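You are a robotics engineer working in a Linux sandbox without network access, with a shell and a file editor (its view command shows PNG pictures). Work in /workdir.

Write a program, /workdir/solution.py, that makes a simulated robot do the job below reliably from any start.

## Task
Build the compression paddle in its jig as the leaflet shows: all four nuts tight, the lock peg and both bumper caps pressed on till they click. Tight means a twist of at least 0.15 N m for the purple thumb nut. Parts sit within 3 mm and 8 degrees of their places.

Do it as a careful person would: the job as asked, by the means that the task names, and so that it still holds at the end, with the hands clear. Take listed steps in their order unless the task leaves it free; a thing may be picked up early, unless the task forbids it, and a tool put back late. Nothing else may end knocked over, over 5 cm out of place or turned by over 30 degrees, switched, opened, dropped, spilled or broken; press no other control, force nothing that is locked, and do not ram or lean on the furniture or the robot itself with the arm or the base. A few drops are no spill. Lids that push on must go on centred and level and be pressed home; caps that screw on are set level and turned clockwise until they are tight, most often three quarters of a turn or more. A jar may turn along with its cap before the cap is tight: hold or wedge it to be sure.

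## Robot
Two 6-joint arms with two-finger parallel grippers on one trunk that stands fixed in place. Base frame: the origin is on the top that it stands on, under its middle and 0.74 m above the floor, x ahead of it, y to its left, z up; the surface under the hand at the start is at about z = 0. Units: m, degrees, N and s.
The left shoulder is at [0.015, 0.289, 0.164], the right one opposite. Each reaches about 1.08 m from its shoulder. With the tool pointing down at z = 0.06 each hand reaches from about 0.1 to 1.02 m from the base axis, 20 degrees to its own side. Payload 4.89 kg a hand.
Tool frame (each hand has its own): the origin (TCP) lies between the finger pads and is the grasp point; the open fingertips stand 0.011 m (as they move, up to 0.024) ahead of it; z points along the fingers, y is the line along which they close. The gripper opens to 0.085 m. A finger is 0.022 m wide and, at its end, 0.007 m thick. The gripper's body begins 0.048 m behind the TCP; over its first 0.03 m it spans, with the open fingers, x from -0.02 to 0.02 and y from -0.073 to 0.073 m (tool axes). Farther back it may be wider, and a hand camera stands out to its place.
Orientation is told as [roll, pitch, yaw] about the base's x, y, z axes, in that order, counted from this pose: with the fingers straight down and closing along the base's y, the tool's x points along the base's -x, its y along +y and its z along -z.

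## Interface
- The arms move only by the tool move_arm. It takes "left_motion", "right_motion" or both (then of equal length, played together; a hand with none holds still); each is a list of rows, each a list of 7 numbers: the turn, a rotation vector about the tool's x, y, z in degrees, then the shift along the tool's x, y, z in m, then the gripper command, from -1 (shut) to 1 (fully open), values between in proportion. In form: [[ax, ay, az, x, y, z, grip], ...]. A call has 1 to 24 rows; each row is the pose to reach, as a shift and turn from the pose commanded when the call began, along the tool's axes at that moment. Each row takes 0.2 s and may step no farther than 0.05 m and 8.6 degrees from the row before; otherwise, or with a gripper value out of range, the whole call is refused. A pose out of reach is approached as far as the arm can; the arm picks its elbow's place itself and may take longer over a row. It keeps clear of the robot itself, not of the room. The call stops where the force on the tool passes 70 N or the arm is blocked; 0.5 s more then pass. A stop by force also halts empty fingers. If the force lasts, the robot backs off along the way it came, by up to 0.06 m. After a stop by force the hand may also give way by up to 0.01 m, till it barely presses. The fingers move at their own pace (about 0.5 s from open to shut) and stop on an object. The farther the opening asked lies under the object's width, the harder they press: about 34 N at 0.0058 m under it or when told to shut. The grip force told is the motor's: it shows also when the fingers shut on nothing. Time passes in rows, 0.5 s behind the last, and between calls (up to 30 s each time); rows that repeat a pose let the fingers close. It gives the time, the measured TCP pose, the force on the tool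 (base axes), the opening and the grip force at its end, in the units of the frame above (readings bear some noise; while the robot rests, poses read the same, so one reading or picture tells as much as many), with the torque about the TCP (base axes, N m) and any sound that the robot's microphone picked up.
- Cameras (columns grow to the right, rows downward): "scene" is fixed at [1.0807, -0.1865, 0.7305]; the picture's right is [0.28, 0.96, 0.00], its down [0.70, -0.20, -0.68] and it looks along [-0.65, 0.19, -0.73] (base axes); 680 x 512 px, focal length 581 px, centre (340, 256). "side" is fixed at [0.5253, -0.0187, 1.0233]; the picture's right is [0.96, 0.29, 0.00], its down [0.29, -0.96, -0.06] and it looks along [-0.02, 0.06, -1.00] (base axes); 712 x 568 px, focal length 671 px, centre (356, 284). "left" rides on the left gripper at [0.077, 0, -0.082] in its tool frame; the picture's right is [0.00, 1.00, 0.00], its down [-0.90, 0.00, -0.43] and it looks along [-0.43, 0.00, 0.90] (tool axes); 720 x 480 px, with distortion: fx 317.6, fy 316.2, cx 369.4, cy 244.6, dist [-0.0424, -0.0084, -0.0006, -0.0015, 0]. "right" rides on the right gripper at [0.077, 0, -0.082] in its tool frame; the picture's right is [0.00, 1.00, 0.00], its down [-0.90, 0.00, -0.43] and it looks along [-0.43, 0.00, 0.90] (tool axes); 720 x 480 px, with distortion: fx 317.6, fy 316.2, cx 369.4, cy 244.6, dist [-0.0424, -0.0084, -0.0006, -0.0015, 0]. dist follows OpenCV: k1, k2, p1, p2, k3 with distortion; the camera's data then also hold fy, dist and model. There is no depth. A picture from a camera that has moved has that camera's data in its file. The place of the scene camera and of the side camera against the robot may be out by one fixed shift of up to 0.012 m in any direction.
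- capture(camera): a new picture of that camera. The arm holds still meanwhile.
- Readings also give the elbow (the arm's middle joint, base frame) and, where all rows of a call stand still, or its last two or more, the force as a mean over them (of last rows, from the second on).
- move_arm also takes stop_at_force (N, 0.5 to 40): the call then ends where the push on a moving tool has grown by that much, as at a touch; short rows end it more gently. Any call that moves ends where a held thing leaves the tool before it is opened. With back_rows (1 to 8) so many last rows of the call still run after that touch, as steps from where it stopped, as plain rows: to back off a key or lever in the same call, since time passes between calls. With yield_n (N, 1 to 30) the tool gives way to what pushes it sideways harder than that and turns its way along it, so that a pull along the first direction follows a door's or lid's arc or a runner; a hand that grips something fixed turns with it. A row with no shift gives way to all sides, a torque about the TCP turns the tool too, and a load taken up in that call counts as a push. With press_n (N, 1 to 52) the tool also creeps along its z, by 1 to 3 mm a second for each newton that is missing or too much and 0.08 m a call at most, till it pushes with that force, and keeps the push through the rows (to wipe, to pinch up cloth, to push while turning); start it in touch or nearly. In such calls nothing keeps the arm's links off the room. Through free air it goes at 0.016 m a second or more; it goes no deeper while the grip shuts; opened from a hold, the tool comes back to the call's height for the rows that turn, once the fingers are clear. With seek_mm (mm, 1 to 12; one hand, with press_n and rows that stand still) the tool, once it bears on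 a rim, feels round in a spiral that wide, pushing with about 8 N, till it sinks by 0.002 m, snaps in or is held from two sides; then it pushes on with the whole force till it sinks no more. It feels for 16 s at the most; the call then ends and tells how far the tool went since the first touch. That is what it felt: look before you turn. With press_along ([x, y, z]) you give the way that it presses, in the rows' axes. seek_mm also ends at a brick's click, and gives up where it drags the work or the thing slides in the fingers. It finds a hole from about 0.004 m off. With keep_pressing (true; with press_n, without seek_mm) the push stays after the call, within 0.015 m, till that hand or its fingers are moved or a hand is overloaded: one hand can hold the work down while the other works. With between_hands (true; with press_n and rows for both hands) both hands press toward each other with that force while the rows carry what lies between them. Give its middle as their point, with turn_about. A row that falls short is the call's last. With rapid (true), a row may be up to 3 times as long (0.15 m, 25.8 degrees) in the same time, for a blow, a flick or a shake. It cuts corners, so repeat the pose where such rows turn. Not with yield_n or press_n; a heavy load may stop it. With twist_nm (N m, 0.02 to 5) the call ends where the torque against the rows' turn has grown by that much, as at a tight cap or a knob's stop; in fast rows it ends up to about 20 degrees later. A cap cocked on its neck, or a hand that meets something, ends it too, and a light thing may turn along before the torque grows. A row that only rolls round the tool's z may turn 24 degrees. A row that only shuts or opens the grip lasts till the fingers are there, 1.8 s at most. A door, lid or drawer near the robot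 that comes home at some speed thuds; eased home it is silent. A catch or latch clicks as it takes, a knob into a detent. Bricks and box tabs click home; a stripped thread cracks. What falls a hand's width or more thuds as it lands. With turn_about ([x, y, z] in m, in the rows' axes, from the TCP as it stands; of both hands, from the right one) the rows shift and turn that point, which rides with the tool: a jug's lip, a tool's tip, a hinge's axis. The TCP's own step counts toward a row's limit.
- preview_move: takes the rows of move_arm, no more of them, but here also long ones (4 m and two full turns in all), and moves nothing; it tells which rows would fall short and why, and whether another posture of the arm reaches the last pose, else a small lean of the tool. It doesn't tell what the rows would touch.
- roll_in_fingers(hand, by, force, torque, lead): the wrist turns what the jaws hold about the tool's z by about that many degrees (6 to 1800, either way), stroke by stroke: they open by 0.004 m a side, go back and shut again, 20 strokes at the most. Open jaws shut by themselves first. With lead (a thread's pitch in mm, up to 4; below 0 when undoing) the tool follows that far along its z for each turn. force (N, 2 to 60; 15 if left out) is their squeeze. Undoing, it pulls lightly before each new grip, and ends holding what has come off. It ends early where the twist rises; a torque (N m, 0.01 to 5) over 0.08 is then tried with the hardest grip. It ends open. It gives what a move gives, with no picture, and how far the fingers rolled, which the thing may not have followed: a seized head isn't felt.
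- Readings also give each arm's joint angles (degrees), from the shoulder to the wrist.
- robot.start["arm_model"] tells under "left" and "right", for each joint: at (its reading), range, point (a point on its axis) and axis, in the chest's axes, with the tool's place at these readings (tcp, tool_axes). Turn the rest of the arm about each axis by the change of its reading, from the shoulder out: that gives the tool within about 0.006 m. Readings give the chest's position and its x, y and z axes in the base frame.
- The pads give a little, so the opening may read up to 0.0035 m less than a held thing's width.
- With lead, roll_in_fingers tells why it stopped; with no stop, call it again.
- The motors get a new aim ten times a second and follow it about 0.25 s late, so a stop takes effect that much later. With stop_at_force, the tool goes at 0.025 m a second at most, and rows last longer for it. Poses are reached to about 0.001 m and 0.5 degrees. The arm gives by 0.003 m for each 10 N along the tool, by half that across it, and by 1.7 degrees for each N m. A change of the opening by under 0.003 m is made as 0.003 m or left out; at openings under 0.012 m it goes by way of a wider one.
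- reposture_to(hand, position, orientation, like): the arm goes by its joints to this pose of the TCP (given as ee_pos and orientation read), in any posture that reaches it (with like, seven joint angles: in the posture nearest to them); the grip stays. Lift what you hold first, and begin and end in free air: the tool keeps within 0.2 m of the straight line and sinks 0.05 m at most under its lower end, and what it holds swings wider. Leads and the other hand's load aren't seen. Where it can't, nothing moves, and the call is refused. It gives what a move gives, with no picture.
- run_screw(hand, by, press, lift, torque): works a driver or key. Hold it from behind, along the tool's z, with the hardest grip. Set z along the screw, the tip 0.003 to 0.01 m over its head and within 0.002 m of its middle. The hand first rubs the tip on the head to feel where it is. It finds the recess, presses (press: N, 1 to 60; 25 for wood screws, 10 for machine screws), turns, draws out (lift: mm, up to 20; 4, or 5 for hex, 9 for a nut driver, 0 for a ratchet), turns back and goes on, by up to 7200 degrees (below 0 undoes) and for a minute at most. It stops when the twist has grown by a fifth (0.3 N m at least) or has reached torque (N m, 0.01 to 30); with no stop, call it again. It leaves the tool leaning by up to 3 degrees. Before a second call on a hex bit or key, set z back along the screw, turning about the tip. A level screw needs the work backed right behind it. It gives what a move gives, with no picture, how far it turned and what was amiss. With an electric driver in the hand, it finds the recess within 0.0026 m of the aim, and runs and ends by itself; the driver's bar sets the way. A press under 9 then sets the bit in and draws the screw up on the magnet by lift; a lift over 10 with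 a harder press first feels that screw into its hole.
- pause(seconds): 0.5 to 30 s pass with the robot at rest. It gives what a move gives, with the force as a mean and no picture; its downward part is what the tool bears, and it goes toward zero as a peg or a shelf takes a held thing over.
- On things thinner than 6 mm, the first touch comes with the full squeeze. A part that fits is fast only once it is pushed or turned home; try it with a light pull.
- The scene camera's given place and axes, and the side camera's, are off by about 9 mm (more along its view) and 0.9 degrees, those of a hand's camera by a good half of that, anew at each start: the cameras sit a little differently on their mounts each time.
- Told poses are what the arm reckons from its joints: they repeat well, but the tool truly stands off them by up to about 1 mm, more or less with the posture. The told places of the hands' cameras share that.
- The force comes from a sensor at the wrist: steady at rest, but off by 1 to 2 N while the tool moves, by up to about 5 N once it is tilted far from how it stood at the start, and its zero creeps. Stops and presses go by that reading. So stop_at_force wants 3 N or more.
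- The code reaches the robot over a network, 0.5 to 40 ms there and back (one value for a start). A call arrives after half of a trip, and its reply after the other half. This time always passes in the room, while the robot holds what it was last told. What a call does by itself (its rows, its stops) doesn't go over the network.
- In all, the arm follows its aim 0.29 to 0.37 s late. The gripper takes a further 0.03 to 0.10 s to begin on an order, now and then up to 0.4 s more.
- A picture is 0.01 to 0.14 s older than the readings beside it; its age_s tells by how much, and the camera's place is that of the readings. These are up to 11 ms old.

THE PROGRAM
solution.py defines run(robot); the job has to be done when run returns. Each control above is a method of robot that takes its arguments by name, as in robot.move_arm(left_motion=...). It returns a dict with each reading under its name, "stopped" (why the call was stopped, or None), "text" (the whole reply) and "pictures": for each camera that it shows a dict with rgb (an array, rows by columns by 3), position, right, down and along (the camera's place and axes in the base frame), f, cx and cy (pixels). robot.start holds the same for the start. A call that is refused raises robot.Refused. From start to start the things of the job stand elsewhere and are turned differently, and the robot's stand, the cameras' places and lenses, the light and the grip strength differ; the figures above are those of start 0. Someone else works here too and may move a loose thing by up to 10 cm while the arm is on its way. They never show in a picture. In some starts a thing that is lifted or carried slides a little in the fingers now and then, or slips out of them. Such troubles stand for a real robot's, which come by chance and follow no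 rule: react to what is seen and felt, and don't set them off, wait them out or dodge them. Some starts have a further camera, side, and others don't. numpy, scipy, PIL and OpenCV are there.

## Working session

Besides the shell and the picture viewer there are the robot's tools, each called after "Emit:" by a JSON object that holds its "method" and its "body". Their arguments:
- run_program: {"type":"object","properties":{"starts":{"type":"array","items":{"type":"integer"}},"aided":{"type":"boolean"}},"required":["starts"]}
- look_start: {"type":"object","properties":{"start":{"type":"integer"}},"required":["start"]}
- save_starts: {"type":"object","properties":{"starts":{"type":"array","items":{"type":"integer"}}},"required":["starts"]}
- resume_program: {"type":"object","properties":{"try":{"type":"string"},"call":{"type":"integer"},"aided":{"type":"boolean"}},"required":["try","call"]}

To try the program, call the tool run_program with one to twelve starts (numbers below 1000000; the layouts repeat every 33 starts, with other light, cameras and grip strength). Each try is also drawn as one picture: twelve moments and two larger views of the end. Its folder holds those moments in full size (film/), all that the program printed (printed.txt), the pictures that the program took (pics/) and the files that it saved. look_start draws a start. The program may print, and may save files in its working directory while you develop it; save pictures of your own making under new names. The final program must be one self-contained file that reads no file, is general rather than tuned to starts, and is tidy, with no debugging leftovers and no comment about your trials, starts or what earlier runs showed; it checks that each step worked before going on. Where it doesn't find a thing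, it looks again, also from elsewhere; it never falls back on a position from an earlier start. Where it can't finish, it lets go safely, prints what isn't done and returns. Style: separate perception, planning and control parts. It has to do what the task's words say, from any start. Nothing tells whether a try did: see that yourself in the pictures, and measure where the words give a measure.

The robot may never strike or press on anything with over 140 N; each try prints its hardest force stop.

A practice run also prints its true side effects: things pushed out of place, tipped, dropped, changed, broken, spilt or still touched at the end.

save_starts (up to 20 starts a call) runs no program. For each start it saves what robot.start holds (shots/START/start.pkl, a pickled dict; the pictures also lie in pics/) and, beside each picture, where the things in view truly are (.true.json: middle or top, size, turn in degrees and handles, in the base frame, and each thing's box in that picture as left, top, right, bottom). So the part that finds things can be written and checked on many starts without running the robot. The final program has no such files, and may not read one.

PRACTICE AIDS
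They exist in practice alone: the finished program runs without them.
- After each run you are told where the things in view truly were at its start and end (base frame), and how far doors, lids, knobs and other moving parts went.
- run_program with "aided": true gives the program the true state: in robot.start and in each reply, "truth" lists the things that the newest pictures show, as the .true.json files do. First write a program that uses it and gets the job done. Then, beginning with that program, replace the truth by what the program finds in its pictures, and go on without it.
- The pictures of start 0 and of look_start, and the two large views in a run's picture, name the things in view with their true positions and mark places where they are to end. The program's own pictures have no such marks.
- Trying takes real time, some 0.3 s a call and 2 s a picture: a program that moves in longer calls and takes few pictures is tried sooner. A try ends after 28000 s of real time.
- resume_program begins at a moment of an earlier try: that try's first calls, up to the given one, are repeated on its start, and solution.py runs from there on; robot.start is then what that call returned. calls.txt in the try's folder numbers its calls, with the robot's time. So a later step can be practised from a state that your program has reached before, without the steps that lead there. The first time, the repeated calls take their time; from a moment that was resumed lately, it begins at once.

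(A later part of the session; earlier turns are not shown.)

```bash
cd /workdir && cat src/*.py > solution.py && python3 -m py_compile solution.py && awk 'length>120' solution.py | wc -l && wc -l solution.py && grep -n -i -E "truth|debug|xlib|open\(|pickle|imwrite" solution.py; cat /tmp/chk.py; ls runs | tail -5
```

```text
0
2129 solution.py
1045:            if not best or not self.lies_in_the_open(top, kind, xy):
1071:    def lies_in_the_open(self, top, kind, xy):
import numpy as np
# jig(x,y,yaw) block(x,y,z,yaw) cup arms(2) red yellow nuts(4) caps(2) peg
D={
2030:[(354,-56,135),(314,-97,33,135),(385,-27,33,135),[(403,-95,48,134),(317,-10,48,135)],(335,-119,39),(292,-76,39),[(356,-140,57),(427,-69,57),(271,-55,57),(342,16,57)],[(366,38,57),(451,-47,57)],(314,-97,53)],
2027:[(353,-57,135),(313,-97,33,135),(384,-28,33,-45),[(317,-11,48,135),(401,-95,48,135)],(334,-118,39),(292,-76,39),[(356,-139,57),(342,15,57),(271,-55,57),(427,-70,57)],[(365,37,57),(449,-46,57)],(314,-97,53)],
2024:[(357,-18,-135),(399,-59,33,-135),(326,11,33,45),[(394,30,48,-134),(310,-57,48,-133)],(420,-37,39),(378,-80,39),[(441,-16,57),(284,-32,57),(356,-101,57),(368,54,57)],[(260,-10,57),(345,77,57)],(399,-59,53)],
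2019:[(395,-35,-50),(439,2,33,130),(362,-62,33,-50),[(352,6,48,-50),(428,-86,48,-50)],(420,25,39),(459,-21,39),[(401,48,57),(324,-16,57),(478,-44,57),(401,-109,57)],[(376,-130,57),(300,-38,57)],(440,2,53)],
2018:[(353,-57,135),(313,-97,33,135),(384,-27,33,135),[(401,-94,48,134),(317,-8,48,134)],(334,-118,39),(292,-75,39),[(355,-139,57),(426,-70,57),(271,-54,57),(342,15,57)],[(366,39,58),(450,-47,57)],(313,-97,54)],
2016:[(398,21,130),(354,-16,33,130),(431,47,33,130),[(443,-21,48,129),(365,70,48,129)],(374,-40,39),(335,6,39),[(315,30,57),(470,1,57),(393,-62,57),(393,93,57)],[(418,113,57),(496,21,57)],(355,-16,53)],
2045:[(389,-21,135),(349,-62,33,135),(420,8,33,-45),[(438,-59,48,134),(352,25,48,134)],(370,-83,39),(327,-42,39),[(391,-105,57),(378,50,57),(306,-20,57),(462,-35,57)],[(401,73,57),(487,-11,57)],(349,-62,53)],
2013:[(386,-48,56),(338,-16,33,56),(421,-72,33,-124),[(358,-102,48,57),(425,-3,48,56)],(322,-41,39),(355,8,39),[(305,-66,57),(387,-122,57),(372,33,57),(454,-22,57)],[(482,-41,57),(415,-140,57)],(338,-17,53)],
2014:[(326,-102,-148),(358,-150,33,-147),(303,-67,33,-148),[(373,-64,48,-147),(273,-128,48,-148)],(384,-134,39),(333,-166,39),[(408,-118,57),(354,-34,57),(307,-182,57),(253,-99,57)],[(236,-71,57),(336,-7,57)],(358,-150,53)],
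2026:[(353,-57,135),(313,-97,33,135),(385,-27,33,135),[(402,-95,48,134),(318,-10,48,134)],(335,-118,39),(293,-76,39),[(356,-140,57),(343,15,57),(271,-55,57),(427,-70,57)],[(367,38,57),(451,-48,57)],(314,-97,53)],
2034:[(347,-79,-50),(391,-43,33,130),(315,-107,33,130),[(303,-39,48,-49),(380,-130,48,-50)],(372,-20,39),(411,-66,39),[(352,3,57),(353,-153,57),(430,-89,57),(276,-61,57)],[(328,-174,57),(252,-83,57)],(391,-43,53)],
2022:[(353,-57,134),(313,-97,33,135),(385,-27,33,134),[(401,-94,48,135),(319,-9,48,134)],(334,-118,39),(291,-75,39),[(355,-139,57),(343,16,57),(270,-54,57),(426,-70,57)],[(368,38,57),(449,-46,57)],(313,-97,53)],
}
for s,(j,b,c,arms,r,y,nuts,caps,peg) in D.items():
    a=np.radians(j[2]); R=np.array([[np.cos(a),-np.sin(a)],[np.sin(a),np.cos(a)]]); loc=lambda p:(np.array(p[:2])-j[:2])@R
    e={}
    e['block']=np.linalg.norm(loc(b)-(0,57)); e['cup']=np.linalg.norm(loc(c)-(0,-43))
    e['arm']=max(np.linalg.norm(np.abs(loc(p)[0])-60+1j*(loc(p)[1]+7.75)) for p in arms)
    e['red']=np.linalg.norm(loc(r)-(-30,57)); e['yel']=np.linalg.norm(loc(y)-(30,57)); e['peg']=np.linalg.norm(loc(peg)-(0,57))
    e['nut']=max(min(np.linalg.norm(loc(p)-q) for p in nuts) for q in ((60,57),(-60,57),(60,-43),(-60,-43)))
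    e['cap']=max(min(np.linalg.norm(loc(p)-q) for p in caps) for q in ((60,-76.5),(-60,-76.5)))
    ang=max(abs((p[3]-j[2]+90)%180-90) for p in [b,c]+arms)
    print(s,' '.join('%s %.1f'%kv for kv in e.items()),'| max angle',ang)
print()
np.set_printoptions(precision=1,suppress=True,sign='+',floatmode='fixed')
A=[]
for s,(j,b,c,arms,r,y,nuts,caps,peg) in D.items():
    a=np.radians(j[2]); R=np.array([[np.cos(a),-np.sin(a)],[np.sin(a),np.cos(a)]]); loc=lambda p:(np.array(p[:2])-j[:2])@R
    near=lambda ps,q:min((loc(p)-q for p in ps),key=np.linalg.norm)
    row=[loc(b)-(0,57),loc(c)-(0,-43),near(arms,(-60,-7.75)),near(arms,(60,-7.75)),near(nuts,(-60,57)),near(nuts,(60,57)),near(nuts,(-60,-43)),near(nuts,(60,-43)),near(caps,(-60,-76.5)),near(caps,(60,-76.5))]
    A.append(row); print(s,*row)
print('     block      cup        armL        armR       nutBL      nutBR      nutCL     nutCR      capL      capR')
print('mean',*np.mean(A,0)); print('std ',*np.std(A,0))
049_start3018
049_start3019
049_start3021
049_start3022
050_start3021
```

```bash
cd /workdir && cat src/0_head.py src/i_job.py
```

```text
"""Builds the compression paddle in its jig, in the order of the leaflet.

Perception finds things in the hand cameras' pictures and keeps a model of the bench. Planning chooses grasps and
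routes that keep the whole arm clear of that model. Control moves one hand. The job ties them together and checks
each step before it goes on.
"""
import re
from functools import cached_property, lru_cache
from itertools import islice, product

import cv2
import numpy as np
from scipy import ndimage
from scipy.spatial import cKDTree
from scipy.spatial.transform import Rotation


# ---------------------------------------------------------------------------
# The job
# ---------------------------------------------------------------------------
SURVEY_HEIGHT, SURVEY_TURNS = 0.36, (0, 40, -40)
SURVEY = ((0.56, -0.14, -45), (0.44, -0.02, -135), (0.33, 0.15, -135), (0.27, 0.2, -45), (0.36, 0.02, 45))  # x, y, yaw
CALIBRATION = ((-150, 0.14, 0, 0), (-100, 0.10, -0.04, 0.04), (-50, 0.08, -0.03, 0), (0, 0.08, 0, 0),
               (50, 0.14, -0.02, 0.02), (100, 0.10, -0.04, -0.04), (150, 0.08, -0.03, 0))  # roll, height, shift
WORK_AREA = (0.4, -0.03)
CLOSE_UP = 0.085
ATTEMPTS = 8
SQUEEZE, CUP_SQUEEZE = 8 * MM, 5 * MM
NUT_TORQUE, NUT_PITCH = 0.25, 1.0
PRESS_FORCES = range(10, 51, 5)
CENTRING_LIMITS, ARM_GIVE = (1.8 * MM, 2.1 * MM, 2.4 * MM, 2.7 * MM), 0.7 * MM


class Setback(Exception):
    """Something went wrong that a fresh attempt may mend."""


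class Job:
    """The left hand builds the paddle; the right one, whose arm would brush the leaflet, keeps out of the way."""

    def __init__(self, robot):
        self.robot, self.troubles = robot, (Setback, robot.Refused)
        self.hand, self.idle = Hand(robot, "left"), Hand(robot, "right")
        self.bench, self.to_do = Bench(), list(STEPS)
        self.grasp = self.load = self.tool_on_seat = None
        self.work_views, self.looks, self.tried, self.barred = [], [], [], []

    # --- travelling --------------------------------------------------------

    def room(self, but=None):
        return Room(self.hand.arm, self.bench, self.idle.links(), but)

    def planner(self, but=None, now=None):
        return Planner(self.room(but), now or self.hand.aim, self.barred)

    def check_load(self):
        if self.load and not self.hand.squeezes:
            raise Setback("the part left the fingers")

    def go(self, goal, opening=None):
        """Travel to the goal by a clear way, with the load or with the fingers this far open."""
        hand, room = self.hand, self.room()
        widest = self.grasp.width if self.load else max(opening, hand.opening)
        route = room.route(hand.aim, goal, widest, self.load)
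        if not route and not self.load and hand.opening > opening + 3 * MM:
            hand.set_grip(opening)
            route, widest = room.route(hand.aim, goal, opening), opening
        route = route or room.route(hand.aim, goal, widest, self.load, NARROW_GAP)
        if route and not self.load:
            hand.grip = opening
        arrived = route and hand.follow(*route, pace=0.03 if self.load else ROW_SHIFT)
        self.check_load()
        if not arrived:
            self.barred.append(goal)
            raise Setback("the arm did not get there" if route else "there is no clear way")
        if not self.load and abs(hand.opening - opening) > 3 * MM:
            hand.set_grip(opening)

    def go_clear(self):
        """Take the empty hand high over the jig."""
        self.go(self.hand.arm.pose(self.bench.jig.p + UP * SURVEY_HEIGHT, -UP, 0), FULL_OPENING)

    # --- looking -----------------------------------------------------------

    def survey(self, turned):
        hand, views = self.hand, []
        for x, y, yaw in SURVEY:
            pose = fingers_down((x, y, SURVEY_HEIGHT), yaw + turned)
            if abs(hand.arm.roll(pose)) < ROLL_LIMIT:
                hand.grip = FULL_OPENING
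                hand.follow(hand.aim.at_height(SURVEY_HEIGHT), pose)
                views.append(hand.look())
        return views

    def measure_camera(self, views):
        """Look at the jig from all sides to learn the camera's true place; tells how well the pictures agree."""
        hand, jig, close = self.hand, self.bench.built[JIG.name], []
        for roll, height, *shift in CALIBRATION:
            pose = hand.arm.pose(jig.pose.p + UP * height, -UP, roll) @ Pose((*shift, 0))
            if self.room().gap(pose, FULL_OPENING) >= AMPLE_GAP:
                self.go(pose, FULL_OPENING)
                close.append(hand.look())
        fit = calibrate(views + close, jig.pose)
        jig.pose = fit.pose
        return fit.share

    def map_bench(self, views):
        self.bench.find_leaflet(views, WORK_AREA, 0.48)
        self.bench.find_furnishings(views, (WORK_AREA[0] - 0.05, WORK_AREA[1]), 0.52)
        self.bench.update(views, WORK_AREA, 0.44)

    def prepare(self):
        """Clear the right arm away, find the jig, measure the camera on it, and map the bench."""
        bench, idle = self.bench, self.idle
        idle.follow(idle.aim.at_height(max(SURVEY_HEIGHT, idle.aim.p[2])), idle.arm.parked())
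        self.hand.unfold()
        for turned, agreement in zip(2 * SURVEY_TURNS, (0.85, 0.85, 0.85, 0.7, 0.6, 0.5)):
            views = self.survey(turned)
            self.hand.lens.gain = table_gain([view.raw for view in views])
            bench.find_jig(views, WORK_AREA, 0.4)
            bench.find_leaflet(views, WORK_AREA, 0.48)
            if bench.built and bench.leaflet and self.measure_camera(views) > agreement:
                self.map_bench(views)
                return
        raise Setback("the jig and its leaflet were not found")

    def look_at(self, point, distance=CLOSE_UP, then=None):
        """A picture of the point, from another side than the earlier ones of this step."""
        earlier = [tool for target, tool in self.looks if flat_distance(target, point) < 0.03]
        pose = self.room().viewpoint(point, self.hand.aim, distance, earlier, then)
        if pose is None:
            raise Setback("there is no place to look from")
        self.looks.append((point, pose))
        self.go(pose, FULL_OPENING)
        return self.hand.look()

    def look_round(self, point):
        """Look from some height, from two sides, at all that lies round the point."""
        point = np.r_[point[:2], 0.01]
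        self.bench.update([self.look_at(point, 0.17) for _ in range(2)], point, 0.19)

    def candidates(self, kind):
        """The known loose parts of this kind that the camera can get close to."""
        room = self.room()
        return [part for part in self.bench.loose
                if part.kind is kind and room.viewpoint(part.centre, self.hand.aim, CLOSE_UP, [])]

    def search(self, kind):
        """Look over the whole bench, and closer at the jig and the trays, till there are candidates; returns them."""
        bench = self.bench
        for turned in SURVEY_TURNS:
            for place in (None, bench.jig, *bench.trays):
                if found := self.candidates(kind):
                    return found
                if place:
                    self.look_round(place.p)
                else:
                    self.go_clear()
                    bench.update(self.survey(turned), WORK_AREA, 0.44)
        return self.candidates(kind)

    def choose(self, kind):
        """The loose part of this kind that is likeliest to come easily."""
        def drawbacks(part):
            tries = sum(flat_distance(part.centre, spot) < 0.01 for spot in self.tried)
            if kind is PEG:
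                return 0.1 * tries - part.quality
            return tries, not part.upright, flat_distance(part.centre, self.bench.jig.p)

        parts = self.search(kind)
        if not parts:
            raise Setback(f"no {kind.name} was found")
        return min(parts, key=drawbacks)

    def inspect(self, step):
        """Look at the work, from further sides if need be; tells whether the step's part is seen where it was put."""
        bench = self.bench
        for _ in range(2):
            self.work_views = [self.look_at(bench.jig.at([0, 0, 0.04]), 0.11) for _ in range(2)]
            bench.follow_jig(self.work_views)
            for name, part in bench.built.items():
                if name != step.name and part.kind in (CUP, BLOCK, ARM):
                    bench.refit(name, self.work_views)
            if bench.refit(step.name, self.work_views):
                return True
        return False

    # --- fetching ----------------------------------------------------------

    def plan(self, step, part, now=None):
        transfer = self.planner(part, now).plan(part, step)
        if transfer is None:
            raise Setback("there is no room to take the part")
        return transfer

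    def close_in(self, step, part):
        """Look at a part from two sides, ending over it; returns its next transfer, or None if it has moved."""
        bench, hand = self.bench, self.hand
        draft = self.planner(part).plan(part, step)
        ahead = draft and draft.grasp.tool
        first = self.look_at(part.centre, then=ahead)
        seen = bench.recognise(part, first)
        if seen is None:
            bench.forget(part)
            self.look_round(part.centre)
            return None
        grasp = self.plan(step, seen, ahead).grasp
        self.go(grasp.tool.raised(HOVER), grasp.opening)
        second = hand.look()
        part = bench.recognise(seen, second) or seen
        if part not in bench.loose or flat_distance(part.centre, seen.centre) > 3 * MM:
            return None
        bench.sharpen(part, [first, second])
        return self.plan(step, part)

    def pick(self, grasp):
        hand, part = self.hand, grasp.part
        self.go(grasp.tool.raised(HOVER), grasp.opening)
        reached = hand.approach(grasp.tool)
        if not (reached and hand.close_on(grasp.width, CUP_SQUEEZE if part.kind is CUP else SQUEEZE)):
            self.barred.append(grasp.tool)
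            raise Setback("the fingers missed the part" if reached else "the fingers met something")
        self.bench.forget(part)
        self.grasp, self.load = grasp, Part(part.kind, grasp.held)
        hand.lift(HOVER)
        self.check_load()

    def let_go(self):
        self.hand.set_grip(self.grasp.opening)
        self.load = None
        self.hand.lift(HOVER)

    def set_down(self, goal):
        """Put the load on a free spot; returns it as a loose part."""
        tool, part = goal @ self.load.pose.inverse(), Part(self.load.kind, goal)
        self.go(tool.raised(HOVER / 2))
        self.hand.lower(tool, 5 * MM)
        self.bench.loose.append(part)
        self.let_go()
        return part

    def fetch(self, step):
        """Get a part into the fingers so that it can go to its seat, moving it or turning it over first if need be."""
        part = None
        for _ in range(8):
            part = part or self.choose(step.kind)
            self.tried.append(part.centre)
            transfer, part = self.close_in(step, part), None
            if transfer:
                self.pick(transfer.grasp)
                if transfer.final:
                    return transfer
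                part = self.set_down(transfer.goal)
        raise Setback("the part could not be taken")

    # --- putting in --------------------------------------------------------

    def seated(self, step, height):
        """The tool's pose while it holds the step's part this high over its seat."""
        return (step.seat(self.bench) @ self.tool_on_seat).raised(height)

    def insert(self, step, transfer):
        """Lower the load into its seat, aiming by a last look at the work."""
        hand, bench = self.hand, self.bench
        self.tool_on_seat = step.seat(bench).inverse() @ transfer.goal @ self.load.pose.inverse()
        hand.clicks = hand.rolled = 0
        for _ in range(3):
            self.go(self.seated(step, step.entry + 0.015))
            view = hand.look()
            in_the_way = [(step.kind.shape, view.tool @ self.load.pose)]
            if bench.follow_jig([view], in_the_way):
                self.work_views = []
                continue
            for base in step.bases:
                bench.refit(base, self.work_views + [view], in_the_way)
            goal = self.seated(step, step.rest)
            excess = hand.lower(goal, step.entry - step.rest + 4 * MM)
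            if step.snug and hand.squeezes and step.leeway < excess < step.entry + SLIDE:
                excess = hand.feel_in(goal)
            home = 1 * MM - OVERSHOOT < excess < step.leeway or hand.clicks
            if not home:
                hand.lift(0.015)
            if home or not hand.squeezes:  # a part that leaves the fingers here may well stand in its seat
                bench.built[step.name] = Part(step.kind, step.seat(bench).raised(step.rest))
                self.check_load()
                return
        raise Setback("the part does not go in")

    def screw_down(self, step):
        """Run the nut down its stud till it is tight."""
        def round_the_nut():
            return self.seated(step, max(0.0, turns - hand.rolled / 360) * NUT_PITCH * MM)

        hand, turns = self.hand, step.rest / MM / NUT_PITCH
        if not self.load:
            self.go(round_the_nut().raised(HOVER), self.grasp.opening)
            hand.approach(round_the_nut())
        self.load = None
        for _ in range(int(turns / 2) + 1):
            tight = hand.screw(720, NUT_TORQUE, NUT_PITCH)
            astray = hand.opening > step.kind.width + 2 * ROLLING_SLACK  # then the fingers held more than the nut
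            if tight or astray:
                break
            if abs(hand.pose.p[2] - round_the_nut().p[2]) > 1.5 * MM:
                hand.approach(hand.aim.at_height(round_the_nut().p[2]))
        hand.lift(HOVER)
        if astray or not tight or hand.rolled < (turns - 2) * 360:
            raise Setback("the nut does not run down tight")

    def over_post(self, step, height, opening):
        """The tool's pose with the fingertips this high over the step's seat."""
        return Pose(step.seat(self.bench).p + UP * (height + fingertip_reach(opening)), self.seated(step, 0).R)

    def pinch(self, step, yaws, shift=(0, 0, 0)):
        """Close the fingers on a part on its post from the roomiest of these sides, shift it, and let go."""
        hand, width = self.hand, step.kind.width
        tool, opening = self.over_post(step, step.rest + 3 * MM, width), width + 10 * MM
        tools = [tool @ Pose(R=turn(UP, yaw)) for yaw in yaws]
        best = self.planner(self.bench.built[step.name]).best_of(tools, width, opening)
        if best is not None:
            self.go(tools[best].raised(HOVER), opening)
            if hand.approach(tools[best]):
                if hand.close_on(width, SQUEEZE):
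                    hand.follow(hand.aim.shifted(shift), pace=1 * MM)
                hand.set_grip(opening)
            hand.lift(HOVER)

    def straighten(self, step):
        """Pinch a part that stands askew on its post from two sides."""
        for yaws in ((90, 270), (0, 180)):
            self.pinch(step, yaws)

    def touch_top(self, step, forces=()):
        """Feel for the part's top with shut fingers and press it till it clicks; tells whether it is there."""
        hand, tool = self.hand, self.over_post(step, step.kind.height, 0.0)
        above = tool.raised(HOVER - step.kind.height)
        self.go(above, 0.0)
        felt = hand.lower(tool, step.rest + 5 * MM) > -OVERSHOOT / 2
        for force in forces:
            if felt and not hand.clicks:
                hand.press(force, step.push(self.bench))
        hand.follow(above, pace=0.015)
        return felt

    def press_home(self, step):
        """Push on the part's top, harder and harder, till it clicks."""
        hand = self.hand
        if self.load:
            self.let_go()
        elif not hand.clicks:
            self.straighten(step)
        if not hand.clicks:
            self.touch_top(step, PRESS_FORCES)
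        if not hand.clicks:
            raise Setback("the part does not click")

    def centre_work(self, step):
        """Where the work has slid far within its guides, draw it back by the step's cap."""
        for limit in CENTRING_LIMITS:
            self.bench.refit(JIG.name, self.work_views)
            offsets = cap_offsets(self.bench)
            if np.linalg.norm(offsets, axis=1).max() < limit:
                return
            drift = offsets.mean(0)
            self.pinch(step, YAWS, -drift - unit(drift) * ARM_GIVE)
            self.inspect(step)
        raise Setback("the work sits too far off its place in the jig")

    def secure(self, step):
        """Finish off a part that is in its seat. The torque, a click or else a look shows that it is home."""
        if step.rest:
            (self.press_home if step.pressed else self.screw_down)(step)
            self.bench.built[step.name].pose = step.seat(self.bench)
        elif self.load:
            self.let_go()
        if not self.inspect(step) and not step.rest:
            raise Setback("the part is not seen in its seat")
        if step is STEPS[-1]:
            self.centre_work(step)

    # --- the whole job -----------------------------------------------------

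    def empty_hand(self):
        """Set down what is held, on a free spot or else where it was taken, or draw the empty fingers back."""
        hand = self.hand
        if self.load and hand.squeezes:
            transfer = self.planner().to_free_spot(self.grasp, self.to_do[0], hand.pose.p)
            self.set_down(transfer.goal if transfer else self.grasp.part.pose)
            return
        self.load = None
        if hand.squeezes:
            hand.set_grip(min(hand.opening + 0.01, FULL_OPENING))
        hand.lift(max(0.0, 0.11 - hand.aim.p[2]))

    def recover(self, step):
        """Empty the hand and take a fresh look at the place where things went wrong."""
        spot, held = self.hand.pose.p, self.load and self.hand.squeezes
        self.empty_hand()
        if step.name in self.bench.built:
            if self.inspect(step) or step.pressed and self.touch_top(step):
                return
            del self.bench.built[step.name]
        if not held:
            self.look_round(spot)

    def do(self, step):
        self.looks, self.tried, self.barred = [], [], []
        for attempt in range(ATTEMPTS):
            try:
                if attempt:
                    self.recover(step)
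                if attempt and attempt % 3 == 0:
                    self.go_clear()
                    self.map_bench(self.survey(0))
                if step.name not in self.bench.built:
                    self.insert(step, self.fetch(step))
                self.secure(step)
                return
            except self.troubles as trouble:
                print(f"{step.name}: {trouble}")
        raise Setback(f"the {step.name} did not succeed in {ATTEMPTS} attempts")

    def finish(self):
        """Leave the bench with the hand empty and clear."""
        try:
            self.empty_hand()
            if self.bench.built:
                self.go_clear()
        except self.troubles:
            if self.load:
                self.hand.lower(self.hand.aim.at_height(0.0), 0.0)
                self.let_go()
        print("Not done: " + ", ".join(step.name for step in self.to_do) if self.to_do else "The paddle is built.")

    def run(self):
        try:
            self.prepare()
            while self.to_do:
                self.do(self.to_do[0])
                self.to_do.pop(0)
        except self.troubles as trouble:
            print(f"Stopping: {trouble}")
        finally:
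            self.finish()


def run(robot):
    Job(robot).run()
```

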